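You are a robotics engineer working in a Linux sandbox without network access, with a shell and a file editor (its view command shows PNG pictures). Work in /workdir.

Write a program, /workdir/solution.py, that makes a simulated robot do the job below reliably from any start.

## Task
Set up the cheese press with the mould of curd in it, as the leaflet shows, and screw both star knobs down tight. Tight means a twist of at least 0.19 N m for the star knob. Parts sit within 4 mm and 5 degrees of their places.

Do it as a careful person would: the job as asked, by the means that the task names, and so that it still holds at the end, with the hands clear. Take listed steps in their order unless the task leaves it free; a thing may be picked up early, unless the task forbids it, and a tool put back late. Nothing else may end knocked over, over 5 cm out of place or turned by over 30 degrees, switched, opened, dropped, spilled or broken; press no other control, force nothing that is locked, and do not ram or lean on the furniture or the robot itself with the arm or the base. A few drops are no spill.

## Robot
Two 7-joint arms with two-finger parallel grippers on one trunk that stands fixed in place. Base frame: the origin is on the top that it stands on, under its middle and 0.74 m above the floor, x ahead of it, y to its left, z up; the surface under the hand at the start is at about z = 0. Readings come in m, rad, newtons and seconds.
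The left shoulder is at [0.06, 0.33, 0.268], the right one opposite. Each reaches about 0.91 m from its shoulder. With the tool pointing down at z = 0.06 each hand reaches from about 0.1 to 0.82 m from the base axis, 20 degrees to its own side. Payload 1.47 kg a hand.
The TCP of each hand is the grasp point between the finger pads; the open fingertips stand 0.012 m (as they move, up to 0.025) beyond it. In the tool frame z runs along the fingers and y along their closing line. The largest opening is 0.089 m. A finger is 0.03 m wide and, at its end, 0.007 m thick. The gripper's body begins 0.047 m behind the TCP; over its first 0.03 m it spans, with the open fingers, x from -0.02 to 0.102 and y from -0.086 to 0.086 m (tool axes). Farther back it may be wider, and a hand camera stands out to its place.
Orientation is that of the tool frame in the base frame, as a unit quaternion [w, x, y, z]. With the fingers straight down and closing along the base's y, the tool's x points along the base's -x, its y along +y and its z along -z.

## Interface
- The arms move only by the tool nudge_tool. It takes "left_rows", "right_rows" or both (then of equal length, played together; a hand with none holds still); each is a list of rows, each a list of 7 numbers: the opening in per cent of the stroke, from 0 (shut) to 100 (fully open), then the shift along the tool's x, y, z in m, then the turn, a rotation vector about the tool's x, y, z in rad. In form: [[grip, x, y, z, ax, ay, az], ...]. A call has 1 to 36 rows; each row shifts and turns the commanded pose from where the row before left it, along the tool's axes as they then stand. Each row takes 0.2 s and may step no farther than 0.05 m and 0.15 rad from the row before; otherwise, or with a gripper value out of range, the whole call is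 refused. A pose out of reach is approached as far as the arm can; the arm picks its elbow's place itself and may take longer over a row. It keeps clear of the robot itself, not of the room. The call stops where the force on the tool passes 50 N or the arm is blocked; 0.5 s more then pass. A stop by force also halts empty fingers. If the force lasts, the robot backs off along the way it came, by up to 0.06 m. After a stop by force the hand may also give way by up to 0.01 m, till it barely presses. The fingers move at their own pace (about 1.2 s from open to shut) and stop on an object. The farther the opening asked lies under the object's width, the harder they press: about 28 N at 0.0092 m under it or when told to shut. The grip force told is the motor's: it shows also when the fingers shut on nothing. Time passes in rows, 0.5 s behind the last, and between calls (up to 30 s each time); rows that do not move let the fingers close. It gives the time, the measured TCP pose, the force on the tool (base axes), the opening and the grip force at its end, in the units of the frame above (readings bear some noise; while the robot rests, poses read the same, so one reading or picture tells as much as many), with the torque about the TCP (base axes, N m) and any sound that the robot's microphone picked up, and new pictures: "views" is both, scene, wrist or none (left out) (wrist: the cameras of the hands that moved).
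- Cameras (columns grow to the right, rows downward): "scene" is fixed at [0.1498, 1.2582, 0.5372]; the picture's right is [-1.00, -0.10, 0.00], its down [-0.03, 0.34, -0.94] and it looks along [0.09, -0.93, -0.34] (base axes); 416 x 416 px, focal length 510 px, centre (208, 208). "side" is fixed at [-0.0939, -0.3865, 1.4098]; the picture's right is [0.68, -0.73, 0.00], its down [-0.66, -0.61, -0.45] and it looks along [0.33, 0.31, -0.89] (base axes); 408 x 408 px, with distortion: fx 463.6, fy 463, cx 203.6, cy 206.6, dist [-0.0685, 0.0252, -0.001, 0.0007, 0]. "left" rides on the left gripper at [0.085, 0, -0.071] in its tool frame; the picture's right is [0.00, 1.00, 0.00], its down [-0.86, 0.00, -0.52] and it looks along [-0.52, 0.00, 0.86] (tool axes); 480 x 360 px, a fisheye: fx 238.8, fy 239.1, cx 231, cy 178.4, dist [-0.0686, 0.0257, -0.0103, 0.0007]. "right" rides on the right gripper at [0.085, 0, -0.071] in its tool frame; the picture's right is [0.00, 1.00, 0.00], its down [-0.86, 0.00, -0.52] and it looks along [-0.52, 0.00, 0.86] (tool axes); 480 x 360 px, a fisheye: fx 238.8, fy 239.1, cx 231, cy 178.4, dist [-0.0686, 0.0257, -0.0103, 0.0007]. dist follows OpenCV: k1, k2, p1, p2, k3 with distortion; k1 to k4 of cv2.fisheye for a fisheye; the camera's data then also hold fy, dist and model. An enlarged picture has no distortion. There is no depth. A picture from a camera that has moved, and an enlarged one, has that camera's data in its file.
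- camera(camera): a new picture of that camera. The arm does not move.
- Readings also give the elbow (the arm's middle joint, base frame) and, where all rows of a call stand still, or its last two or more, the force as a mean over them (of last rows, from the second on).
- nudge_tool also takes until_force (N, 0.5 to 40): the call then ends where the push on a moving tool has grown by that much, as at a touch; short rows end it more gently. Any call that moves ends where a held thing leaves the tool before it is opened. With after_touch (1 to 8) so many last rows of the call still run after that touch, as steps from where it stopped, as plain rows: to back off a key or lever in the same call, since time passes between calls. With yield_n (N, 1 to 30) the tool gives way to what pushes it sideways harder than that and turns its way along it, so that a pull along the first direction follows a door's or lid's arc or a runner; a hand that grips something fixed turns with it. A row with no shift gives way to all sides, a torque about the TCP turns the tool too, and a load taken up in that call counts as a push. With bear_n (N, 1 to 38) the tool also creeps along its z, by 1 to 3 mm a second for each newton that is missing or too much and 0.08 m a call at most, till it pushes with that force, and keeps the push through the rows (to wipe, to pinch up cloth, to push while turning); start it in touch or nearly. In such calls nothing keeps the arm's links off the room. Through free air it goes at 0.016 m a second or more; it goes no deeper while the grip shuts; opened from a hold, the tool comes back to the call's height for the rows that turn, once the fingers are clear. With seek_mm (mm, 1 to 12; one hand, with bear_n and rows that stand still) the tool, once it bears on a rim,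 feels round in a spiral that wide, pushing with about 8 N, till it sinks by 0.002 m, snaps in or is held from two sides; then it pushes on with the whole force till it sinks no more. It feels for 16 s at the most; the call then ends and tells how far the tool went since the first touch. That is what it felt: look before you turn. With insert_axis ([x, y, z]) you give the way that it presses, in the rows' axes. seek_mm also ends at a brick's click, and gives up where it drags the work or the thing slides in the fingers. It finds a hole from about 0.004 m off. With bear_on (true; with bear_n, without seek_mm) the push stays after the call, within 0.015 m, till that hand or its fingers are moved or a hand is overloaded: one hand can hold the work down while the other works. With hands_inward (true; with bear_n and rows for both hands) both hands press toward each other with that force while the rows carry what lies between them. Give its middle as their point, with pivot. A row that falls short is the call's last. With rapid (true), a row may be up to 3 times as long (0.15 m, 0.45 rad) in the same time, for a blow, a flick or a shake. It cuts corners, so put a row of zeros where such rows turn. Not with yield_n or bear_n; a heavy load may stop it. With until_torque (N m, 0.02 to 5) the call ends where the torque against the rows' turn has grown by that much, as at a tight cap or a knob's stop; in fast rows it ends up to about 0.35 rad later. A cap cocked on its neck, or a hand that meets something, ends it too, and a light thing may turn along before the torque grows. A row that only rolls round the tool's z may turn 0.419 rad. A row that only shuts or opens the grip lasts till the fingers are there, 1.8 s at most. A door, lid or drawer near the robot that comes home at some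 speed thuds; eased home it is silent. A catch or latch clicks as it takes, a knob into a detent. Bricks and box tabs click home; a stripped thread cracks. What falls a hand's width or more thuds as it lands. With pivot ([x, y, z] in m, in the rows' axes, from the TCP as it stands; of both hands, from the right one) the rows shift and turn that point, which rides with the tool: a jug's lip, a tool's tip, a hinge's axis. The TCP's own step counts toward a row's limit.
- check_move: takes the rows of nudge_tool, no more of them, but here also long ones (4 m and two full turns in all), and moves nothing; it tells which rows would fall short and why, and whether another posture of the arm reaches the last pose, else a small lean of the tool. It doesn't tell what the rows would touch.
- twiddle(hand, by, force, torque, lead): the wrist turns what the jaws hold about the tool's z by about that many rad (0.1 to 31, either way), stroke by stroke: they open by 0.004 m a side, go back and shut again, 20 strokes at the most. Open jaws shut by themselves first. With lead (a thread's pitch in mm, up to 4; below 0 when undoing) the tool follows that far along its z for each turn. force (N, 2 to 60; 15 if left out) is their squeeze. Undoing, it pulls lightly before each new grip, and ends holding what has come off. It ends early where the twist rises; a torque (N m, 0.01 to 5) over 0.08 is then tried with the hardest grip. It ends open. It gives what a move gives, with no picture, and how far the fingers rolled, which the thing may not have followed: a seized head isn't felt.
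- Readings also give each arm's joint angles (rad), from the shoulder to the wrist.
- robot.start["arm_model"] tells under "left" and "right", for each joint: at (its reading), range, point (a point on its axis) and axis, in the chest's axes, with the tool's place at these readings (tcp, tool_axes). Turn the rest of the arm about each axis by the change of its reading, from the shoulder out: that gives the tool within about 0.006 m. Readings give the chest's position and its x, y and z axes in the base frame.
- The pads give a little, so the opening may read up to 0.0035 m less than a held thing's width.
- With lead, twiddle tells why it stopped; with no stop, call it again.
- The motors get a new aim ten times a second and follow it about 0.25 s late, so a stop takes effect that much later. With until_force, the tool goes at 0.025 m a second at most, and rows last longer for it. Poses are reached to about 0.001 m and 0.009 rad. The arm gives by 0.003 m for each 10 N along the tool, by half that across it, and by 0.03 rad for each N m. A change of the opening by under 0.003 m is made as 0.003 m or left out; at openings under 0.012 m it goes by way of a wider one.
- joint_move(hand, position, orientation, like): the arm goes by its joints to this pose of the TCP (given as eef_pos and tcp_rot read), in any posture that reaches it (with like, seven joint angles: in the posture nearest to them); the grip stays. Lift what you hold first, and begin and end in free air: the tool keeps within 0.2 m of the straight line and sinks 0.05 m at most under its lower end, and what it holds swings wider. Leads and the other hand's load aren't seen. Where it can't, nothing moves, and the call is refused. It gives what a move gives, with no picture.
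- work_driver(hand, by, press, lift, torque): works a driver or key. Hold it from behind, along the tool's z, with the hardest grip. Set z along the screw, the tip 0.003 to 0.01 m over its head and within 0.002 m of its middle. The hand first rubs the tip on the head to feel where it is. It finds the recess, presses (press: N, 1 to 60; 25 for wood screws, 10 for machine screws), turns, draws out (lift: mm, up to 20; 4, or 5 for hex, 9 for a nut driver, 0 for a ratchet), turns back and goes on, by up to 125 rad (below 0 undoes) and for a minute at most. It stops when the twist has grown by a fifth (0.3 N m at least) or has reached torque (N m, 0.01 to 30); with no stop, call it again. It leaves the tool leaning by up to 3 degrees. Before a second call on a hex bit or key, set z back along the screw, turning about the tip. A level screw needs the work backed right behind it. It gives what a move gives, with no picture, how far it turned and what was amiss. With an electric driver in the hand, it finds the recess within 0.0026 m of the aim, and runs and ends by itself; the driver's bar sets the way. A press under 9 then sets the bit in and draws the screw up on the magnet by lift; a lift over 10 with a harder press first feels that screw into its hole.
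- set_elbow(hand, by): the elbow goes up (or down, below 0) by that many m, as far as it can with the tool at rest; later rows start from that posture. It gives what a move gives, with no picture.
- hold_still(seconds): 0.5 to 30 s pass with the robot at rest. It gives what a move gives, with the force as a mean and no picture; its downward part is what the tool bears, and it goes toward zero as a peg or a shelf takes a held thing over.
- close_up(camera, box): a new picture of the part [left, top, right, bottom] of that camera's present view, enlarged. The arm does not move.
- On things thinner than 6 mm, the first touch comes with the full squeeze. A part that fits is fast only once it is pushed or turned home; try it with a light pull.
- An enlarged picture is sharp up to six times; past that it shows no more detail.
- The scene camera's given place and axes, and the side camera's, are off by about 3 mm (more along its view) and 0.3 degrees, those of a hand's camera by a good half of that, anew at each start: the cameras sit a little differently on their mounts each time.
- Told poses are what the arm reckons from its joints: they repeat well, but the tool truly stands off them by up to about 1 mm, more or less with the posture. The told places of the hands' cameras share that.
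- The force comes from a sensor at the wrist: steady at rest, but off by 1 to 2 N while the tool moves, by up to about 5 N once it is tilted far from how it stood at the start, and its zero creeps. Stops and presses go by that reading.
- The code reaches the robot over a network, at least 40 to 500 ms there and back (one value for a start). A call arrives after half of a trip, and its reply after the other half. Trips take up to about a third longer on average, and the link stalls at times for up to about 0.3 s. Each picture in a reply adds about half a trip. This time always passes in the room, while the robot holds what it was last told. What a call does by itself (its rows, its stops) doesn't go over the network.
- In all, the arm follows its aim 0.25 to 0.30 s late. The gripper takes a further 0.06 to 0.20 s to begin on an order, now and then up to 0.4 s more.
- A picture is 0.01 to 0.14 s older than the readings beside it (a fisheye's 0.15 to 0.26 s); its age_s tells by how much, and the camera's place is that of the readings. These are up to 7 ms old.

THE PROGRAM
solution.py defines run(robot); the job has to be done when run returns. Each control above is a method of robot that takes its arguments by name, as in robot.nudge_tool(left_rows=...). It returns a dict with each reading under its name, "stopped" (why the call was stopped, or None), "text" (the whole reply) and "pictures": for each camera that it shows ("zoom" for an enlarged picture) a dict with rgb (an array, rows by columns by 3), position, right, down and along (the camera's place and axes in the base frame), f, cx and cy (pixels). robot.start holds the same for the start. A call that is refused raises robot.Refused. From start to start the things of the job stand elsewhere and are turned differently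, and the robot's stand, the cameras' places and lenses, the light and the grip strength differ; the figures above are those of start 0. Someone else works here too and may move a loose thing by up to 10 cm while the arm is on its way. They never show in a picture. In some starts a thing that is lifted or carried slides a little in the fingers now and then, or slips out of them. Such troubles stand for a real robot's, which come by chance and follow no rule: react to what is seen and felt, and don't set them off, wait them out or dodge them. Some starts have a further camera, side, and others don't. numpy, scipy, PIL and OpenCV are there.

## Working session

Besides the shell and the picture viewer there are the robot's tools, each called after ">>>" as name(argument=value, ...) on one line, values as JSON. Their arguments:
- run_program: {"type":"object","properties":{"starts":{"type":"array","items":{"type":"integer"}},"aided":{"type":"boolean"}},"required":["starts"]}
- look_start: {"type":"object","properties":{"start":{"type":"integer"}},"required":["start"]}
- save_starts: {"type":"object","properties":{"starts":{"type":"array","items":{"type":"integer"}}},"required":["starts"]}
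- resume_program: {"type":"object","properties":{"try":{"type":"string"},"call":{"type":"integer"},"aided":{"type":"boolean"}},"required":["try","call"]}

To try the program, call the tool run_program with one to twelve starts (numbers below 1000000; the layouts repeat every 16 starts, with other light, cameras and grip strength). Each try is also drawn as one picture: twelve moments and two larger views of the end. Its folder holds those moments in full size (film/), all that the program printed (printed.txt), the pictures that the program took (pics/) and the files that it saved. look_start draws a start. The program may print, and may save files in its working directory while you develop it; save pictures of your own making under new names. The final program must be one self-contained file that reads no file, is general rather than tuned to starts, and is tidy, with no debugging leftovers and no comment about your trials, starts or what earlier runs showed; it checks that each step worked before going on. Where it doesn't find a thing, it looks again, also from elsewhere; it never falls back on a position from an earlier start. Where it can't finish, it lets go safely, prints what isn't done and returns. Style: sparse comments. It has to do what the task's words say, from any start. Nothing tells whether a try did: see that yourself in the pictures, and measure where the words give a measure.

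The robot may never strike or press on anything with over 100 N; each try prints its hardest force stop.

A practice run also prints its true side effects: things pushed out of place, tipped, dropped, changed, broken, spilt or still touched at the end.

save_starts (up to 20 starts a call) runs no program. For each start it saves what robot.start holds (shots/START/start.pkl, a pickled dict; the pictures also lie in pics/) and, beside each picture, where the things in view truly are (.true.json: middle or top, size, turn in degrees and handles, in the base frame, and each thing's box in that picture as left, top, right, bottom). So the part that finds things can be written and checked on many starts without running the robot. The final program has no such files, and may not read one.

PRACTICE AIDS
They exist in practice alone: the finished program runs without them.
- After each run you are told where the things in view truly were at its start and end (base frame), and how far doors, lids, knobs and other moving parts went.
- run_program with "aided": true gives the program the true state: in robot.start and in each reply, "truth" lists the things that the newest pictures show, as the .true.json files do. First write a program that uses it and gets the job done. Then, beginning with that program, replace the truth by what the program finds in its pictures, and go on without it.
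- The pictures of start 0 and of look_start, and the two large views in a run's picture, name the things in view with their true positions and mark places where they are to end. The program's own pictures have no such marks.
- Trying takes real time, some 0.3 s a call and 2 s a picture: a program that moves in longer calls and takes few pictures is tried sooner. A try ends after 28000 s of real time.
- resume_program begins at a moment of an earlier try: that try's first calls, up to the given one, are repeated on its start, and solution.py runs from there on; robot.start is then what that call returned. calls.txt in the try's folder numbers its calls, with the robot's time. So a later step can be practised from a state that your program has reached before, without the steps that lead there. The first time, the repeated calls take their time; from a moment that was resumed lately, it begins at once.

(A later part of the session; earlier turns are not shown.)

>>> run_program(starts=[7], aided=true)

```text
start 7: the program ran to its end; ended at 612 s after 352 calls; force stops 0; side effects: none; picture: runs/033_start7/film.png
truly, at the start (base frame, m): press base middle [0.361, -0.065, 0.111], turned -101.0 degrees; whey dish middle [0.406, 0.284, 0.012], turned -156.0 degrees; curd mould middle [0.585, -0.28, 0.037], turned 56.0 degrees; follower disc middle [0.254, 0.16, 0.019], turned -84.0 degrees; pusher block middle [0.374, -0.398, 0.032], turned -74.0 degrees; press bar middle [0.136, -0.024, 0.009], turned -80.0 degrees; press spring middle [0.451, 0.131, 0.018], turned -24.0 degrees; thrust washer middle [0.286, -0.251, 0.005], turned -27.0 degrees; press spring middle [0.235, 0.302, 0.018], turned 24.0 degrees; thrust washer middle [0.445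, -0.328, 0.005], turned 21.0 degrees; star knob middle [0.517, -0.16, 0.014], turned 24.0 degrees; star knob middle [0.105, -0.191, 0.014], turned 125.0 degrees; leaflet middle [0.622, 0.218, 0.133], turned -90.0 degrees
truly, at the end (base frame, m): press base middle [0.361, -0.065, 0.111], turned -101.0 degrees; whey dish middle [0.406, 0.284, 0.012], turned -156.0 degrees; curd mould middle [0.241, -0.6, 0.037], turned 122.0 degrees; follower disc middle [0.254, 0.16, 0.019], turned -84.0 degrees; pusher block middle [0.374, -0.398, 0.032], turned -74.0 degrees; press bar middle [0.136, -0.024, 0.009], turned -80.0 degrees; press spring middle [0.451, 0.131, 0.018], turned -24.0 degrees; thrust washer middle [0.286, -0.251, 0.005], turned -27.0 degrees; press spring middle [0.235, 0.302, 0.018], turned 24.0 degrees; thrust washer middle [0.445, -0.328, 0.005], turned 21.0 degrees; star knob middle [0.451, -0.543, 0.019], turned 10.0 degrees; star knob middle [0.105, -0.191, 0.014], turned 125.0 degrees
[55 75s] ##### KIND star knob
[102 155s] HUNTED star knob [ 314.31 -449.14   11.3  -174.21   62.  ] axis [0.4461 0.762  0.4694] seated False
[133 217s] ### RECOVERED star knob
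[141 232s] ##### KIND curd mould
[160 270s] HUNTED curd mould [ 252.4  -617.95    0.    101.84    0.  ] axis [0. 0. 1.] seated False
[171 292s] ### RECOVERED curd mould
[179 305s] ##### KIND star knob
[199 342s] HUNTED star knob [ 473.51 -485.38   26.8   -80.62    0.  ] axis [ 0.  0. -1.] seated False
[206 358s] TROUBLE the star knob is not properly in the fingers
[217 376s] HUNTED star knob [ 509.94 -440.08   26.8    31.41    0.  ] axis [ 0.  0. -1.] seated False
[315 549s] HUNTED star knob [ 503.76 -550.96   21.46  -12.31   89.97] axis [-0.2131 -0.977   0.0006] seated False
[327 573s] TROUBLE the right hand stopped: stopped in row 16 (right hand): the arm was blocked; the commanded pose is now the meas
[333 579s] TROUBLE the right hand stopped: stopped in row 3 (right hand): the arm was blocked (forearm on something outside); the 
[333 579s] TROUBLE too many mishaps
[333 579s] ### GAVE UP star knob
[333 579s] ##### KIND press spring
[337 591s] TROUBLE the right hand stopped: it fell short
[352 612s] TROUBLE too many mishaps
[352 612s] ### GAVE UP press spring
```

```bash
cd /workdir/runs/033_start7 && sed -n '/\[199 /,$p' log.txt | grep -v "TRUTH left\|match\|settle\|0.105, -0.191" | cut -c1-250 | awk '/route.*None$/{n++; next} {if(n)print "  (" n " routes None)"; n=0; print}' | grep -v "breed.*knob 1 " | head -90
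```

```text
[199 342s] breed 56 star knob 2 [0.55 0.54 0.5  0.45] [0.6, 0.58] [ 473.7  -485.44   27.67  -77.63    5.79] axis [ 0.08 -0.07 -0.99] 1.6s
[199 342s] breed 57 star knob 2 [0.48] [0.55, 0.59] [ 473.51 -485.38   26.8   -80.62    0.  ] axis [ 0.  0. -1.] 0.6s
[199 342s] HUNTED star knob [ 473.51 -485.38   26.8   -80.62    0.  ] axis [ 0.  0. -1.] seated False
[199 342s] TRUTH right {'name': 'star knob', 'centre': [0.474, -0.486, 0.014], 'size': [0.043, 0.037, 0.028], 'yaw': -79.0, 'tilt': 180, 'foot_top_z': [0.0, 0.028]}
[205 355s] feel False foot [ 482.2  -489.1    30.6   -20.47   20.02] err [ 0.6 -0.7  0.3] rot [0. 0. 3.] F [-0.2 -0.5  3.4] w 0.056 gf 0.3
[206 358s] fingers 0.026 err [-0.2 -0.3 -0.8] rot [ 1.  0. -6.] F [ 0.2 -0.6  0.8] w 0.026 gf 0.1
[206 358s] TROUBLE the star knob is not properly in the fingers
Mishap: the star knob is not properly in the fingers
[209 361s] fingers 0.046 err [-0.2 -0.3 -0.8] rot [ 1.  0. -6.] F [ 0.6 -0.5  0.5] w 0.046 gf 0.1
[217 376s] breed 60 star knob 2 [0.53 0.52 0.52 0.51] [0.61, 0.61] [ 510.26 -440.26   28.32   32.35    2.77] axis [ 0.05 -0.   -1.  ] 1.6s
[217 376s] breed 61 star knob 2 [0.48] [0.61, 0.59] [ 509.94 -440.08   26.8    31.41    0.  ] axis [ 0.  0. -1.] 0.6s
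[217 376s] HUNTED star knob [ 509.94 -440.08   26.8    31.41    0.  ] axis [ 0.  0. -1.] seated False
[217 376s] TRUTH right {'name': 'star knob', 'centre': [0.511, -0.441, 0.014], 'size': [0.043, 0.037, 0.028], 'yaw': -89.0, 'tilt': 180, 'foot_top_z': [0.0, 0.028]}
[222 388s] feel False foot [ 517.4  -444.4    30.    -28.68   20.11] err [-0.1 -0.2 -0.3] rot [ 2.  1. -2.] F [ 0.  -0.6  0.4] w 0.056 gf 0.0
[223 390s] fingers 0.026 err [ 0.1 -0.6  0.1] rot [ 2.  1. -2.] F [ 0.2 -0.4  0.7] w 0.0372 gf 22.9
[224 392s] TOOK right star knob lean 160 held [-7.1991 -0.      6.4709] q [-0.319  0.517  0.045  1.864  0.063  1.105  0.188]
[225 392s] route right star knob to [ 512.08 -552.76   70.9   -96.83   70.  ] (23, [60, 77, 81, 84, 87, 88, 88, 87, 85, 82, 78, 70])
[231 406s] feel True foot [ 511.59 -556.21   20.83   -6.8    89.79] err [-0.   0.2  0.1] rot [-2. -2. -0.] F [ 0.2 -0.4  1.2] w 0.0372 gf 23.0
[232 408s] fingers 0.046 err [-0.   0.2  0.1] rot [-1. -2.  2.] F [ 0.  -0.3  0.5] w 0.0464 gf 0.1
[233 410s] SET DOWN [ 518.2  -496.1    50.5   -97.16   70.07] [ 0.386  0.693 -0.318  2.005 -1.075  1.21   2.604]
[240 425s] breed 64 star knob 2 [0.31 0.31 0.3  0.29] [0.26, 0.23] [ 505.86 -566.68   -5.84  156.37   12.61] axis [ 0.11 -0.19  0.98] 1.4s
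[306 534s] breed 106 star knob 2 [0.27 0.26 0.26 0.26] [0.34, 0.27] [ 501.49 -556.49   36.67  -65.4    31.48] axis [-0.1  -0.51 -0.85] 1.5s
[315 549s] breed 111 star knob 2 [0.4  0.39 0.32 0.32] [0.59, 0.79] [ 504.44 -550.99   25.65  -10.78   86.7 ] axis [-0.21 -0.98 -0.06] 1.4s
[315 549s] breed 112 star knob 2 [0.32] [0.51, 0.66] [ 503.76 -550.96   21.46  -12.31   89.97] axis [-0.21 -0.98  0.  ] 0.5s
[315 549s] HUNTED star knob [ 503.76 -550.96   21.46  -12.31   89.97] axis [-0.2131 -0.977   0.0006] seated False
[315 549s] TRUTH right {'name': 'star knob', 'centre': [0.499, -0.565, 0.019], 'size': [0.043, 0.037, 0.028], 'yaw': 167.0, 'tilt': 90, 'foot_top_z': [0.0, 0.037]}
[322 564s] feel False foot [ 494.4  -575.9    38.    -97.44   24.06] err [ 0.2 -0.   0.1] rot [-3. -1. -2.] F [-0.2 -0.6  0.5] w 0.0556 gf 0.0
[323 566s] fingers 0.026 err [0.4 0.2 0.1] rot [-3. -1. -2.] F [-0.1 -0.7  0.9] w 0.0416 gf 22.5
[324 568s] TOOK right star knob lean 70 held [-18.8387  -0.      24.7904] q [ 0.033  0.475 -0.724  2.126  1.028  0.878  0.342]
[325 568s] route right star knob to [ 511.98 -553.22   66.22  -96.83   70.  ] (16, [67, 84, 85, 84, 83, 81, 77, 71])
[327 573s] STOP nudge_tool stopped in row 16 (right hand): the arm was blocked; the commanded pose is now the measured one
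[327 573s] TROUBLE the right hand stopped: stopped in row 16 (right hand): the arm was blocked; the commanded pose is now the measured one
Mishap: the right hand stopped: stopped in row 16 (right hand): the arm was blocked; the commanded pose is now the measured one
[331 577s] route right star knob to [ 511.98 -553.22   66.22  -96.83   70.  ] (4, [89, 73, 71, 66])
[333 579s] STOP nudge_tool stopped in row 3 (right hand): the arm was blocked (forearm on something outside); the commanded pose is now the measured one
[333 579s] TROUBLE the right hand stopped: stopped in row 3 (right hand): the arm was blocked (forearm on something outside); the commanded pose is now the measured one
Mishap: the right hand stopped: stopped in row 3 (right hand): the arm was blocked (forearm on something outside); the commanded pose is now the measured one
[333 579s] TROUBLE too many mishaps
[333 579s] ### GAVE UP star knob
[333 579s] ##### KIND press spring
[334 582s] elbow [ 1.119  1.337 -1.274  2.201  0.258  0.585  1.59 ] [ 0.374  0.536 -0.492  2.115 -1.114  1.012  2.501] err [ 0.6 -2.3  0.8] rot [-19. -14.  -8.] F [ 0.1 -1.   0. ] w 0.0416 gf 22.8
[335 582s] route right star knob to [449.96 131.52 120.   180.     0.  ] (57, [87, 87, 87, 87, 87, 87, 146, 152, 120])
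[337 591s] TROUBLE the right hand stopped: it fell short
Mishap: the right hand stopped: it fell short
[340 595s] fingers 0.046 err [ 0.2 -0.5  0.2] rot [ 3.  1. -3.] F [-0.1 -0.3  0.6] w 0.0464 gf 0.1
Mishap: it found no way there; nothing moved
[349 610s] elbow [ 0.672  0.62  -2.498  2.143 -2.782 -1.52   0.934] [ 1.389  0.424 -2.859  2.115 -3.023 -1.438  1.365] err [-1.1  0.5 -0.3] rot [ 2. -2. -2.] F [ 0.  -0.8  0.8] w 0.0304 gf 0.1
Mishap: it found no way there; nothing moved
[352 612s] TROUBLE too many mishaps
[352 612s] ### GAVE UP press spring
[352 612s] end
```

View /workdir/runs/033_start7/film.png

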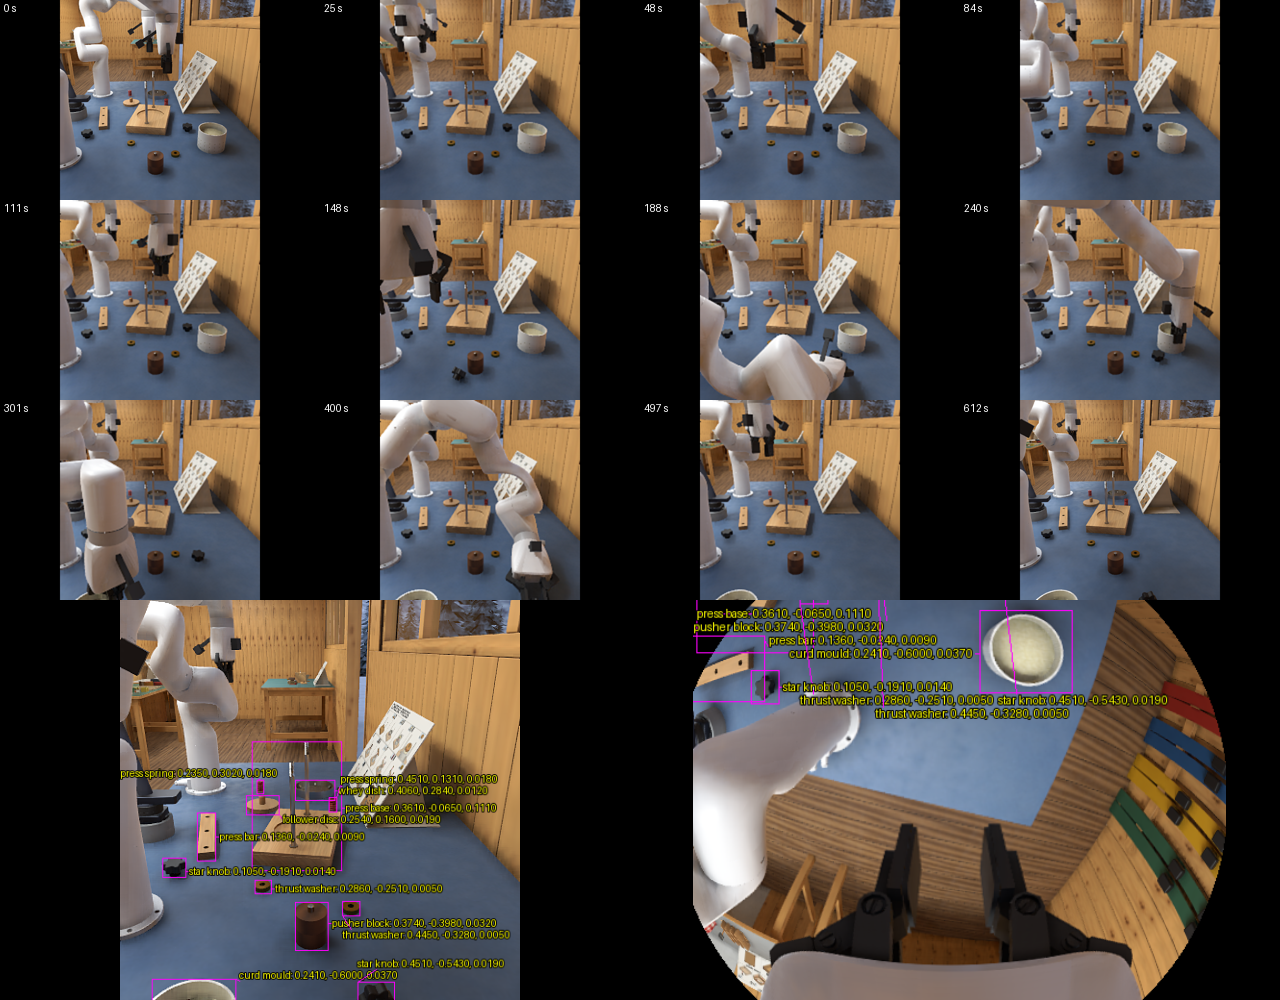

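```bash
cd /workdir; ls; wc -l dev/*.py; cat build.sh; cat ed.py; cat mkres.py
```

```text
__pycache__
build.sh
clean.py
dev
dev_bak1
dev_bak2
ed.py
m.png
m2.png
mkres.py
mont.py
ov.py
ov2.py
ov_lay.png
ov_scene.png
pics
runs
shots
solution.py
start0
    27 dev/_res.py
   508 dev/a_vision.py
   381 dev/a_vision_v0.py
   411 dev/b_robot.py
   634 dev/c_task.py
    24 dev/col.py
    35 dev/drop1.py
    27 dev/e1.py
    32 dev/e2.py
    16 dev/e3.py
    20 dev/e4.py
    21 dev/e5.py
    11 dev/e6.py
    31 dev/g1.py
    34 dev/geo.py
    30 dev/k1.py
    11 dev/knob.py
    69 dev/lib0.py
    25 dev/m1.py
    16 dev/m2.py
     7 dev/mos.py
    21 dev/off.py
    11 dev/t3.py
     9 dev/t5.py
    16 dev/t6.py
    19 dev/t_det.py
    12 dev/t_det2.py
    27 dev/t_match.py
    25 dev/u.py
    16 dev/wall.py
    17 dev/x1.py
    15 dev/x2.py
    17 dev/x3.py
    15 dev/x4.py
    25 dev/x5.py
   113 dev/z_debug.py
  2728 total
#!/bin/sh
cd /workdir
cat dev/a_vision.py dev/b_robot.py dev/c_task.py > clean.py
if [ "$1" = clean ]; then cp clean.py solution.py; else cat clean.py dev/z_debug.py $1 > solution.py; fi
python -m py_compile solution.py && wc -l clean.py
import sys
def sub(f,a,b,n=1):
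    p='/workdir/dev/'+{'a':'a_vision.py','b':'b_robot.py','c':'c_task.py','z':'z_debug.py'}.get(f,f)
    s=open(p).read()
    assert s.count(a)>=1, ('missing',a[:60])
    assert n==0 or s.count(a)==n, ('count',s.count(a),a[:60])
    open(p,'w').write(s.replace(a,b))
def between(f,start,end,new):
    p='/workdir/dev/'+{'a':'a_vision.py','b':'b_robot.py','c':'c_task.py','z':'z_debug.py'}.get(f,f)
    s=open(p).read(); i=s.index(start); j=s.index(end,i+1) if end else len(s)
    open(p,'w').write(s[:i]+new+s[j:])
import sys,base64,zlib,subprocess
run,call=sys.argv[1:3]
b=base64.b64encode(zlib.compress(open(f'/workdir/runs/{run}/state_{call}.pkl','rb').read())).decode()
open('/workdir/dev/_res.py','w').write(f"import base64, zlib\n_STATE = pickle.loads(zlib.decompress(base64.b64decode('{b}')))\n"+''.join(open(f).read() for f in sys.argv[3:]))
subprocess.run(['/workdir/build.sh','dev/_res.py'])
```

```bash
cd /workdir; cat dev/a_vision.py
```

```text
"""Set up the cheese press as its leaflet shows and screw both star knobs tight.

Poses are 4x4 matrices in the base frame; a part's pose is that of the middle of its foot.
"""
from dataclasses import dataclass
from functools import cached_property

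import cv2
import numpy as np
from scipy.optimize import least_squares
from scipy.spatial.transform import Rotation

UP = np.array([0.0, 0.0, 1.0])
SIDE = {"left": 1, "right": -1}
SHOULDERS = {name: np.array([0.06, 0.33 * side]) for name, side in SIDE.items()}
FEET = [(np.zeros(2), 0.055)] + [(xy, 0.063) for xy in SHOULDERS.values()]
STROKE, PAD, WRIST = 0.089, 0.015, 0.247   # full opening, half a pad's width, wrist behind the TCP
ROLL_LIMIT, SWEEP = 2.7, 4 * np.pi / 3     # of the wrist either way, and of one stroke on a knob
TIGHT = 0.29                               # twist to reach on a knob, with a margin over the 0.19 asked
ATTEMPTS = 8
LEANS = np.radians((-32, 70))              # of the tool, with which a part can be stood on the table
TUCKED = 0.21                              # distance of a drawn-in hand from its shoulder

# Places to look from, as distance from the shoulder and azimuth (outward is positive).
STATIONS = [(0.23, -1.2), (0.42, -0.7), (0.4, -0.1), (0.24, 0.2)]
MORE_STATIONS = [(0.23, -1.6), (0.36, -1.1), (0.25, -0.6), (0.52, -0.7), (0.5, -0.3), (0.45, 0.3), (0.25, 0.9)]
# Roll of the wrist, and the TCP's distance behind and above the post's end.
CALIBRATION_VIEWS = [(-1.9, 0.075, 0.06), (-1.9, 0.0, 0.06), (0.0, 0.0, 0.06), (0.0, 0.075, 0.06),
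                     (0.0, 0.04, 0.13), (1.9, 0.075, 0.06), (1.9, 0.0, 0.06)]
SHORT = "it fell short"
CHANCE = np.random.default_rng(0)


class Trouble(Exception):
    """A step went wrong and may be tried again."""


# ---------------------------------------------------------------- geometry

def wrap(angle, period=2 * np.pi):
    return (angle + period / 2) % period - period / 2


def turn(vector):
    return Rotation.from_rotvec(vector).as_matrix()


def rotvec(matrix):
    return Rotation.from_matrix(matrix).as_rotvec()


def pose(position=(0, 0, 0), axes=np.eye(3)):
    result = np.eye(4)
    result[:3, :3], result[:3, 3] = axes, position
    return result


def standing(xy, z=0.0, yaw=0.0):
    return pose((xy[0], xy[1], z), turn(UP * yaw))


def hanging(position, yaw, lean=0.0):
    """Tool pointing down with its camera toward yaw; a positive lean raises the camera."""
    return pose(position, turn(UP * yaw) @ np.diag([1, -1, -1]) @ turn((0, lean, 0)))


def raised(frame, by):
    return pose(UP * by) @ frame


def at_height(frame, z):
    return raised(frame, z - frame[2, 3])


def carry(frame, points):
    """Points of a frame, or of each of several frames, in the base frame."""
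    shift = frame[:3, 3] if frame.ndim == 2 else frame[:, None, :3, 3]
    return np.asarray(points) @ np.swapaxes(frame[..., :3, :3], -1, -2) + shift


def bearing(vector):
    return np.arctan2(vector[1], vector[0])


def heading(angle):
    return np.array([np.cos(angle), np.sin(angle)])


def part_yaw(frame):
    return bearing(frame[:, 0])


def tool_yaw(frame):
    return bearing(frame[:, 1]) + np.pi / 2


def tilt(frame):
    return np.arccos(min(1.0, abs(frame[2, 2])))


def apart(a, b):
    return np.linalg.norm(a[:2, 3] - b[:2, 3])


def corner_distance(a, b):
    """Signed distance to a corner, from the signed distances to its two sides."""
    return np.hypot(np.maximum(a, 0), np.maximum(b, 0)) + np.minimum(np.maximum(a, b), 0)


def line(start, end, step, spin):
    """Poses from start to end, no more than step and spin apart."""
    shift, twist = end[:3, 3] - start[:3, 3], rotvec(end[:3, :3] @ start[:3, :3].T)
    count = int(max(np.linalg.norm(shift) / step, np.linalg.norm(twist) / spin)) + 1
    return [pose(start[:3, 3] + t * shift, turn(t * twist) @ start[:3, :3]) for t in np.arange(1, count + 1) / count]


# ---------------------------------------------------------------- the parts

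def ring(radius, z, count=48, x=0.0, lobes=0.0):
    """Edge points, each followed by its tangent."""
    a = np.linspace(0, 2 * np.pi, count, endpoint=False)
    r, dr = radius + lobes * np.cos(6 * a), -6 * lobes * np.sin(6 * a)
    c, s = np.cos(a), np.sin(a)
    tangent = np.c_[dr * c - r * s, dr * s + r * c, 0 * a]
    return np.c_[x + r * c, r * s, z + 0 * a, tangent / np.hypot(r, dr)[:, None]]


def rectangle(half_x, half_y, z, spacing):
    edges = []
    for sign in (1, -1):
        for x in np.arange(spacing / 2 - half_x, half_x, spacing):
            edges.append((x, sign * half_y, z, -sign, 0, 0))
        for y in np.arange(spacing / 2 - half_y, half_y, spacing):
            edges.append((sign * half_x, y, z, 0, sign, 0))
    return np.array(edges)


@dataclass(eq=False)
class Kind:
    name: str
    stack: list                 # its sections, as (radius, bottom, top)
    edges: np.ndarray           # upper edges
    paint: str = ""
    face: float = 0.0           # height of the face that shows the paint
    half: tuple = (0.0, 0.0)    # half sides, for the rectangular parts
    period: float = 0.0         # turn after which it looks the same; 0 if round
    skirt: np.ndarray = None    # lower edges, seen only on the near side
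    shaft: tuple = None         # heights between which its flanks are seen
    hollow: tuple = None        # radius and floor of a vessel's inside
    bore: float = 0.0           # radius of the hole in its foot
    rests: tuple = (0, 90)      # tilts, in degrees, at which it can lie on the table
    reversible: bool = False    # alike at both ends
    width: float = 0.0          # between the pads
    tips: float = 0.0           # height of the fingertips in the grasp
    floor: float = 0.002        # lowest height that a pad's corner may take
    offset: tuple = (0.0, 0.0)  # of the grasp from the part's axis, in tool x and y

    def __post_init__(self):
        self.radius, low, high = max(self.stack)
        self.height, self.waist = self.stack[-1][2], (low + high) / 2
        self.middle = UP * self.height / 2
        self.extent = np.hypot(*self.half) + self.radius
        self.blur = min(self.extent, 0.04) / 5
        rims = [self.edges, rectangle(*self.half, 0, 0.006) if any(self.half) else ring(self.stack[0][0], 0, 64)]
        rims += [ring(self.bore, 0, 24)] if self.bore else []
        self.rims = np.vstack(rims + ([] if self.skirt is None else [self.skirt]))

    def distance(self, frame, points):
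        """Level distance of points from the part's footprint."""
        x, y = np.moveaxis((points[..., :2] - frame[:2, 3]) @ frame[:2, :2], -1, 0)
        return corner_distance(np.abs(x) - self.half[0], np.abs(y) - self.half[1]) - self.radius

    def depth(self, points):
        """Signed distance from its surface of points in the part's own frame."""
        x, y, z = np.moveaxis(points, -1, 0)
        level = corner_distance(np.abs(x) - self.half[0], np.abs(y) - self.half[1])
        solid = np.min([corner_distance(level - r, np.maximum(low - z, z - high)) for r, low, high in self.stack], 0)
        return np.maximum(solid, -corner_distance(level - self.hollow[0], self.hollow[1] - z)) if self.hollow else solid

    def contours(self, eyes, stride):
        """Rims and flanks for each of several eyes anywhere round the part, and whether each is in sight."""
        edges = [np.broadcast_to(self.rims[::stride], (len(eyes), *self.rims[::stride].shape))]
        for radius, low, high in [] if any(self.half) else self.stack:
            spread = np.arccos(np.minimum(1, radius / np.hypot(*eyes.T[:2])))[:, None, None] * [[-1], [1]]
            heights = np.linspace(low, high, 3 + int(20 * (high - low) / self.height / stride))[1:-1]
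            a, z = np.broadcast_arrays(bearing(eyes.T)[:, None, None] + spread, heights)
            edges.append(np.stack([radius * np.cos(a), radius * np.sin(a), z, 0 * a, 0 * a, 0 * a + 1], -1).reshape(len(eyes), -1, 6))
        edges = np.concatenate(edges, 1).astype(np.float32)
        rays = eyes[:, None].astype(np.float32) - edges[..., :3]
        rays /= np.linalg.norm(rays, axis=2, keepdims=True)
        return edges, np.all([self.depth(edges[..., :3] + d * rays) > -0.0006 for d in (0.002, 0.007, 0.018)], 0)

    def outline(self, eye):
        """The edges that are seen from an eye above, in the part's own frame."""
        edges = [self.edges]
        if self.skirt is not None:
            outward = np.cross(self.skirt[:, 3:], UP)
            sight = eye - self.skirt[:, :3]
            near = (outward * sight).sum(1) > 0.3 * np.linalg.norm(sight[:, :2], axis=1)
            edges.append(self.skirt[near & (self.skirt[:, :2] @ eye[:2] > 0)])
        if self.shaft:
            spread = np.arccos(min(1.0, self.radius / np.linalg.norm(eye[:2])))
            for a in (bearing(eye) - spread, bearing(eye) + spread):
                edges.append([(*self.radius * heading(a), z, *UP) for z in np.linspace(*self.shaft, 10)])
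        return np.vstack(edges)


POST_X, POST_TOP, PITCH = 0.088, 0.222, 0.0015
POST = Kind("post", [(0.005, 0, POST_TOP)], ring(0.004, POST_TOP), shaft=(0.213, 0.2205))
BASE = Kind("press base", [(0, 0, 0.034)], np.r_[rectangle(0.12, 0.082, 0.034, 0.008), ring(0.063, 0.034)],
            "wood", 0.034, half=(0.12, 0.082), period=np.pi)
DISH = Kind("whey dish", [(0.062, 0, 0.024)], np.r_[ring(0.062, 0.024, 64), ring(0.059, 0.024, 64)],
            "steel", 0.016, hollow=(0.059, 0.004), rests=(0, 180), width=0.005, tips=0.011, floor=0.008, offset=(0.0, 0.0595))
MOULD = Kind("curd mould", [(0.05, 0, 0.074)], np.r_[ring(0.05, 0.074, 64), ring(0.047, 0.074, 64)],
             "cream", 0.066, hollow=(0.047, 0.05), rests=(0, 90, 180), width=0.005, tips=0.054, floor=0.054, offset=(0.0, 0.0473))
FOLLOWER = Kind("follower disc", [(0.046, 0, 0.014), (0.009, 0.014, 0.038)], np.r_[ring(0.046, 0.014, 72), ring(0.007, 0.038, 24)],
                "wood", 0.014, rests=(0, 147), width=0.018, tips=0.017, floor=0.0165)
PUSHER = Kind("pusher block", [(0.025, 0, 0.052), (0.004, 0.052, 0.063)], np.r_[ring(0.025, 0.052, 64), ring(0.003, 0.063, 16)],
              "brown", 0.052, bore=0.0105, width=0.05, tips=0.013)
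BAR = Kind("press bar", [(0, 0, 0.018)],
           np.vstack([rectangle(0.112, 0.018, 0.018, 0.006)] + [ring(0.0058, 0.018, 24, x) for x in (-POST_X, 0, POST_X)]),
           "wood", 0.018, half=(0.112, 0.018), period=np.pi, reversible=True, width=0.036, tips=0.003, offset=(0.033, 0.0))
SPRING = Kind("press spring", [(0.011, 0, 0.036)], np.r_[ring(0.011, 0.036), ring(0.006, 0.036, 32)],
              "red", 0.03, bore=0.006, reversible=True, width=0.022, tips=0.004)
WASHER = Kind("thrust washer", [(0.015, 0, 0.009)], np.r_[ring(0.015, 0.009), ring(0.0055, 0.009, 32)],
              "brass", 0.008, bore=0.0055, rests=(0, 0, 90), reversible=True, width=0.03, tips=0.002)
KNOB = Kind("star knob", [(0.012, 0, 0.013), (0.02, 0.013, 0.0275)], ring(0.019, 0.0268, 96, lobes=0.00295),
            "black", 0.025, period=np.pi / 3, skirt=ring(0.019, 0.013, 96, lobes=0.00295), bore=0.005,
            rests=(0, 62, 90, 180), width=0.038, tips=0.008)
STOCK = {BASE: 1, BAR: 1, MOULD: 1, DISH: 1, FOLLOWER: 1, PUSHER: 1, SPRING: 2, WASHER: 2, KNOB: 2}

# Ranges of log red/blue, log red/green and log brightness, each relative to the table top.
PAINTS = {
    "table": [((-9, 0.25), (-9, 0.14), (-9, 0.7))],
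    "wood": [((0.78, 1.4), (0.3, 0.56), (-0.05, 9))],
    "steel": [((0.28, 0.78), (0.12, 0.42), (-0.5, 9))],
    "cream": [((0.45, 0.9), (0.1, 0.36), (0.15, 9))],
    "brown": [((0.52, 1.5), (0.27, 0.78), (-1.0, 0.15))],
    "red": [((0.75, 9), (0.68, 9), (-9, 9))],
    "brass": [((0.8, 9), (0.15, 0.75), (-9, 9)), ((0.35, 9), (0.1, 0.75), (0.55, 9))],
    "black": [((0.25, 0.8), (0.1, 0.42), (-9, -0.3))],
}


# ---------------------------------------------------------------- vision

def remap(image, pixels):
    flat = pixels.reshape(-1, 2).astype(np.float32)
    block = np.pad(flat, ((0, -len(flat) % 1024), (0, 0))).reshape(-1, 1024, 2)
    values = cv2.remap(image, block, None, cv2.INTER_LINEAR, borderMode=cv2.BORDER_CONSTANT)
    return values.reshape(len(block) * 1024, -1)[:len(flat)].reshape(*pixels.shape[:-1], -1)


def grid(low, high, cell, z=0.0):
    x, y = np.meshgrid(*(np.arange(a, b, cell) for a, b in zip(low, high)))
    return np.dstack([x, y, 0 * x + z])


def camera_pose(picture):
    return pose(picture["position"], turn(rotvec(np.array([picture["right"], picture["down"], picture["along"]]).T)))


class View:
    """A picture of a hand's camera; mount corrects the camera's told pose."""

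    def __init__(self, picture, told, mount):
        self.picture, self.told, self.frame = picture, told, told @ mount
        self.rgb = np.asarray(picture["rgb"], np.float32)
        self.eye = self.frame[:3, 3]

    def local(self, points):
        return (points - self.eye) @ self.frame[:3, :3]

    def pixels(self, points):
        pic, p = self.picture, self.local(points)
        if pic.get("model") == "fisheye":
            r = np.hypot(p[..., 0], p[..., 1]) + 1e-9
            a = np.arctan2(r, p[..., 2])
            scale = a * np.polyval([*pic["dist"][::-1], 1], a * a) / r
        else:
            scale = 1 / np.maximum(p[..., 2], 1e-6)
        return p[..., :2] * scale[..., None] * (pic["f"], pic.get("fy", pic["f"])) + (pic["cx"], pic["cy"])

    def inside(self, pixels, margin=2):
        return ((pixels > margin) & (pixels < np.array(self.rgb.shape[1::-1]) - 1 - margin)).all(-1)

    def shows(self, points):
        """Whether points are in the picture and not behind the open gripper."""
        x, y, z = np.moveaxis(self.local(points), -1, 0)
        free = (y < 0.13 * z) | ((y < 0.55 * z) & (np.abs(x) < 0.3 * z))
        return free & (np.hypot(x, y) < 1.4 * z) & self.inside(self.pixels(points))

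    @cached_property
    def colours(self):
        logs = np.log(cv2.GaussianBlur(self.rgb, (0, 0), 0.7) + 4)
        return np.dstack([logs[..., 0] - logs[..., 2], logs[..., 0] - logs[..., 1],
                          np.log(np.exp(logs).mean(2))])

    @cached_property
    def table_colour(self):
        points = grid((0.0, -0.6), (0.7, 0.7), 0.005)
        seen = remap(self.colours, self.pixels(points[self.shows(points)]))
        bluest = np.percentile(seen[:, 0], 15)
        return np.median(seen[seen[:, 0] < bluest + 0.1], axis=0)

    def painted(self, points, paint):
        colours = remap(self.colours, self.pixels(points)) - self.table_colour
        return np.max([np.clip(0.5 + np.minimum(colours - box[:, 0], box[:, 1] - colours) / 0.1, 0, 1).min(-1)
                       for box in np.array(PAINTS[paint])], axis=0)

    def gradients(self, sigma):
        smooth = cv2.GaussianBlur(self.rgb, (0, 0), sigma)
        return [cv2.Sobel(smooth, cv2.CV_32F, *order, scale=sigma / 8) for order in ((1, 0), (0, 1))]

    @cached_property
    def slopes(self):
        return self.gradients(1.0)

    @cached_property
    def grain(self):
        gx, gy = self.slopes
        return np.sqrt(4 * np.median((gx * gx + gy * gy).sum(2)) + 2.0)

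    def edge_field(self, sigma=1.0):
        """Edge direction as a doubled angle; unit length on clear edges."""
        gx, gy = self.gradients(sigma)
        xx, yy, xy = (gx * gx).sum(2), (gy * gy).sum(2), (gx * gy).sum(2)
        return np.dstack([xx - yy, 2 * xy]) / (xx + yy + np.float32(self.grain ** 2))[..., None]

    def normals(self, points, tangents):
        along = self.pixels(points + 1e-4 * tangents) - self.pixels(points)
        return along[..., ::-1] * (1, -1) / (np.linalg.norm(along, axis=-1, keepdims=True) + 1e-12)

    def edge_offsets(self, pixels, normals, window):
        """Distance along each normal to the best edge within window, and that edge's weight."""
        steps = np.arange(-window, window + 0.1, 0.5)
        line = pixels[:, None] + steps[:, None] * normals[:, None]
        gx, gy = (remap(slope, line) for slope in self.slopes)
        strength = np.linalg.norm(gx * normals[:, None, :1] + gy * normals[:, None, 1:], axis=2)
        before, here, after = strength[:, :-2], strength[:, 1:-1], strength[:, 2:]
        merit = here * (here >= before) * (here > after) * np.exp(-(steps[1:-1] / window) ** 2)
        best = np.arange(len(pixels)), merit.argmax(1)
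        bend = np.minimum(before[best] - 2 * here[best] + after[best], -1e-6)
        offsets = steps[1:-1][best[1]] + np.clip(0.25 * (before[best] - after[best]) / bend, -0.5, 0.5)
        weights = merit[best] ** 2 / (merit[best] ** 2 + 4 * self.grain ** 2)
        return offsets, weights * self.inside(pixels, window)


def support(field, pixels, normals):
    """How well an edge field bears out edges with these normals, from -1 to 1."""
    edges, x, y = remap(field, pixels), normals[..., 0], normals[..., 1]
    return edges[..., 0] * (x * x - y * y) + edges[..., 1] * 2 * x * y


def match(view, kind, guess, spans, tool=None):
    """Fit a part's edges to a picture.

    spans: how far guess may be off along and about the base's axes, or those of the tool that holds it.
    Returns the pose and the share of the edges that the picture bears out.
    """
    spans = np.array(spans, float)
    outline = kind.outline(carry(np.linalg.inv(guess), view.eye))
    axes, pivot = (np.eye(3), carry(guess, UP * kind.height)) if tool is None else (tool[:3, :3], carry(tool, UP * 0.018))
    arms, tangents = carry(guess, outline[:, :3]) - pivot, outline[:, 3:] @ guess[:3, :3].T

    def moved(x):
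        return (pivot + x[..., :3] @ axes.T)[..., None, :] + arms @ np.swapaxes(turn(x[..., 3:] @ axes.T), -1, -2)

    def normals_at(x):
        return view.normals(moved(x), tangents @ turn(axes @ x[3:]).T)

    lever = np.r_[1, 1, 1, [np.linalg.norm(np.cross(arms, axis), axis=1).max() for axis in axes.T]]
    per_metre = view.picture["f"] / view.local(pivot)[2]
    cell = max(0.0004, 1.5 / per_metre)
    while np.prod(2 * np.round(spans * lever / cell) + 1) > 12000:
        cell *= 1.1
    ticks = [np.arange(-n, n + 1) * cell / arm for n, arm in zip(np.round(spans * lever / cell), lever)]
    field = cv2.GaussianBlur(view.edge_field(), (0, 0), max(0.7, 0.4 * cell * per_metre))
    best, x = -np.inf, None
    for spin in ticks[5]:
        trials = np.stack(np.meshgrid(*ticks[:5], [spin]), -1).reshape(-1, 6)
        scores = support(field, view.pixels(moved(trials)), normals_at(np.r_[np.zeros(5), spin])).mean(1)
        if scores.max() > best:
            best, x = scores.max(), trials[scores.argmax()]

    free = np.flatnonzero(spans)
    for window in np.round(np.geomspace(max(4.0, 1.3 * cell * per_metre), 3.0, 6)):
        pixels, normals = view.pixels(moved(x)), normals_at(x)
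        offsets, weights = view.edge_offsets(pixels, normals, window)
        shifted = view.pixels(moved(x + 1e-6 * np.eye(6)[free]))
        jacobian = ((shifted - pixels) * normals).sum(-1).T / 1e-6
        prior, step = np.diag(9 / spans[free] ** 2), np.zeros(len(free))
        for _ in range(5):
            w = weights / (1 + ((offsets - jacobian @ step) / (window / 4)) ** 2)
            step = np.linalg.solve((jacobian.T * w) @ jacobian + prior, (jacobian.T * w) @ offsets - prior @ x[free])
        x[free] += step

    shown = view.inside(view.pixels(moved(x)))
    borne = support(view.edge_field(), view.pixels(moved(x)), normals_at(x)) > 0.5
    found = pose(pivot + axes @ x[:3], turn(axes @ x[3:])) @ pose(-pivot) @ guess
    return found, (borne & shown).sum() / max(shown.sum(), 0.6 * len(shown))


def lug_bearing(view, dish):
    """Direction of one of the dish's six lugs: theirs are the only radial edges in it."""
    a, r = np.meshgrid(np.radians(np.arange(0, 360, 0.5)), np.linspace(0.05, 0.056, 7))
    band = remap(view.rgb, view.pixels(carry(dish, np.dstack([r * np.cos(a), r * np.sin(a), 0 * a + 0.011]))))
    change = np.linalg.norm(np.roll(band, 2, 1) - np.roll(band, -2, 1), axis=2)
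    change = change ** 2 / (change ** 2 + (4 * np.median(change) + 2) ** 2)
    return part_yaw(dish) + np.angle((change * np.exp(6j * a)).sum()) / 6


def candidates(view, kind, cell=0.002):
    """Scored guesses at a part on the table: its paint within its outline, and bare table round it."""
    points = grid(view.eye[:2] - 0.45, view.eye[:2] + 0.45, cell, kind.face)
    shown = view.shows(points)
    table = view.painted(points, "table")
    inner = (shown * (1 - table) * (0.5 + 0.5 * view.painted(points, kind.paint))).astype(np.float32)
    outer = (shown * table).astype(np.float32)
    size = (int((kind.extent + 0.015) / cell) + 0.1) * cell
    stencil = grid((-size, -size), (size + cell / 2, size + cell / 2), cell)
    best, yaws = np.zeros_like(inner), np.zeros_like(inner)
    for yaw in np.radians(np.arange(0, 180, 3)) if any(kind.half) else [0.0]:
        distance = kind.distance(standing((0, 0), 0, yaw), stencil)
        body, margin = distance < -0.002, (distance > 0.004) & (distance < 0.013)
        score = cv2.filter2D(inner, -1, body / body.sum()) * cv2.filter2D(outer, -1, margin / margin.sum())
        yaws[score > best] = yaw
        best = np.maximum(best, score)
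    found = []
    while len(found) < 6 and best.max() > 0.25:
        at = np.unravel_index(best.argmax(), best.shape)
        found.append((best[at], kind, standing(points[at], 0, yaws[at])))
        best[kind.distance(found[-1][2], points) < kind.radius + kind.half[1]] = 0
    return found


def about_middle(kind, axes, shifts):
    """Poses that turn a part about its middle and then shift it."""
    frames = np.tile(np.eye(4), (len(axes), 1, 1))
    frames[:, :3, :3], frames[:, :3, 3] = axes, shifts + kind.middle - axes @ kind.middle
    return frames


def tumbled(kind, places):
    """Random poses of a part with its middle at places; most lie as it can on a table."""
    count = len(places)
    angles = CHANCE.random((count, 3)) ** (1, 2, 1) * (360, 180, 360)
    resting = CHANCE.random(count) < 0.6
    angles[resting, 1], angles[resting, 2] = CHANCE.choice(kind.rests, resting.sum()), 90
    return about_middle(kind, Rotation.from_euler("ZYZ", angles, degrees=True).as_matrix(), places - kind.middle)


def rested(kind, frame):
    """The pose turned to the nearest tilt at which the part can lie on a flat top."""
    angle, hinge = np.arccos(np.clip(frame[2, 2], -1, 1)), np.cross(frame[2, :3], UP) + (1e-9, 0, 0)
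    rests = np.radians(kind.rests + (180,) * kind.reversible)
    change = rests[np.abs(rests - angle).argmin()] - angle
    return frame @ about_middle(kind, turn([change * hinge / np.linalg.norm(hinge)]), 0)[0]


def agreement(view, kind, frames, blur, stride=3):
    """How well a picture shows a part at each of these poses: a merit, and the share of its edges.

    The merit grows with edges that are borne out in all directions, and with its paint inside but not round it.
    """
    sigma = max(1.0, blur * view.picture["f"] / np.linalg.norm(np.median(frames[:, :3, 3], 0) - view.eye))
    field, merits, shares = view.edge_field(sigma), [], []
    halo = ring(1.15 * np.hypot(kind.extent, kind.height / 2), 0, 8)[:, :3] @ view.frame[:3, :3].T
    for some in np.array_split(frames, 1 + len(frames) // 2000):
        edges, seen = kind.contours(carry(np.linalg.inv(some), view.eye[None])[:, 0], stride)
        points = carry(some, edges[..., :3])
        seen &= view.shows(points)
        normals = view.normals(points, carry(some, edges[..., 3:]) - some[:, None, :3, 3])
        borne = (support(field, view.pixels(points), normals) - 0.2) * seen
        one_sided = np.abs((np.maximum(borne, 0) * (normals @ (1, 1j)) ** 2).mean(1))
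        inner = carry(some, 0.6 * kind.rims[::len(kind.rims) // 12, :3] + 0.4 * kind.middle)
        paint = (view.painted(inner, kind.paint) - view.painted(inner, "table")).mean(1)
        paint -= view.painted(carry(some, kind.middle[None]) + halo, kind.paint).mean(1)
        merits.append(borne.mean(1) - 0.6 * one_sided + 0.3 * paint)
        shares.append((borne > 0.3).sum(1) / np.maximum(seen.sum(1), 0.4 * seen.shape[1]))
    return np.concatenate(merits), np.concatenate(shares)


def breed(views, kind, frames, coarse, fine, chains=24, brood=40, level=False):
    """Improve the best of many poses by random steps that grow ever finer; level steps keep height and tilt.

    Returns the poses and their merits, the best first.
    """
    def merit(poses, blur):
        return np.mean([agreement(view, kind, poses, blur / 2)[0] for view in views], 0)

    frames = frames[np.argsort(-merit(frames, coarse))]
    looks = np.round(np.c_[carry(frames, kind.middle[None])[:, 0] / kind.extent, 1.5 * frames[:, :3, 2]])
    frames = frames[np.sort(np.unique(looks, axis=0, return_index=True)[1])][:chains]
    levers = np.array([np.linalg.norm(np.cross(kind.rims[:, :3] - kind.middle, axis), axis=1).max() for axis in np.eye(3)])
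    for blur in np.geomspace(coarse, fine, 14):
        steps = CHANCE.normal(0, 0.7 * blur, (len(frames), brood, 6)) / np.r_[1, 1, 1, levers]
        if level:
            up = frames[:, None, 2, :3]
            rise, swing = (up * (part * up).sum(2, keepdims=True) for part in np.split(steps, 2, 2))
            steps = np.dstack([steps[..., :3] - rise, swing + UP * steps[..., 5:]])
        flat = steps.reshape(-1, 6)
        merits = merit(np.repeat(frames, brood, 0) @ about_middle(kind, turn(flat[:, 3:]), flat[:, :3]), blur)
        best = np.argsort(-merits.reshape(-1, brood))[:, :5]
        step = np.take_along_axis(steps, best[..., None], 1).mean(1)
        frames = frames @ about_middle(kind, turn(step[:, 3:]), step[:, :3])
    merits = merit(frames, fine)
    return frames[np.argsort(-merits)], -np.sort(-merits)
```

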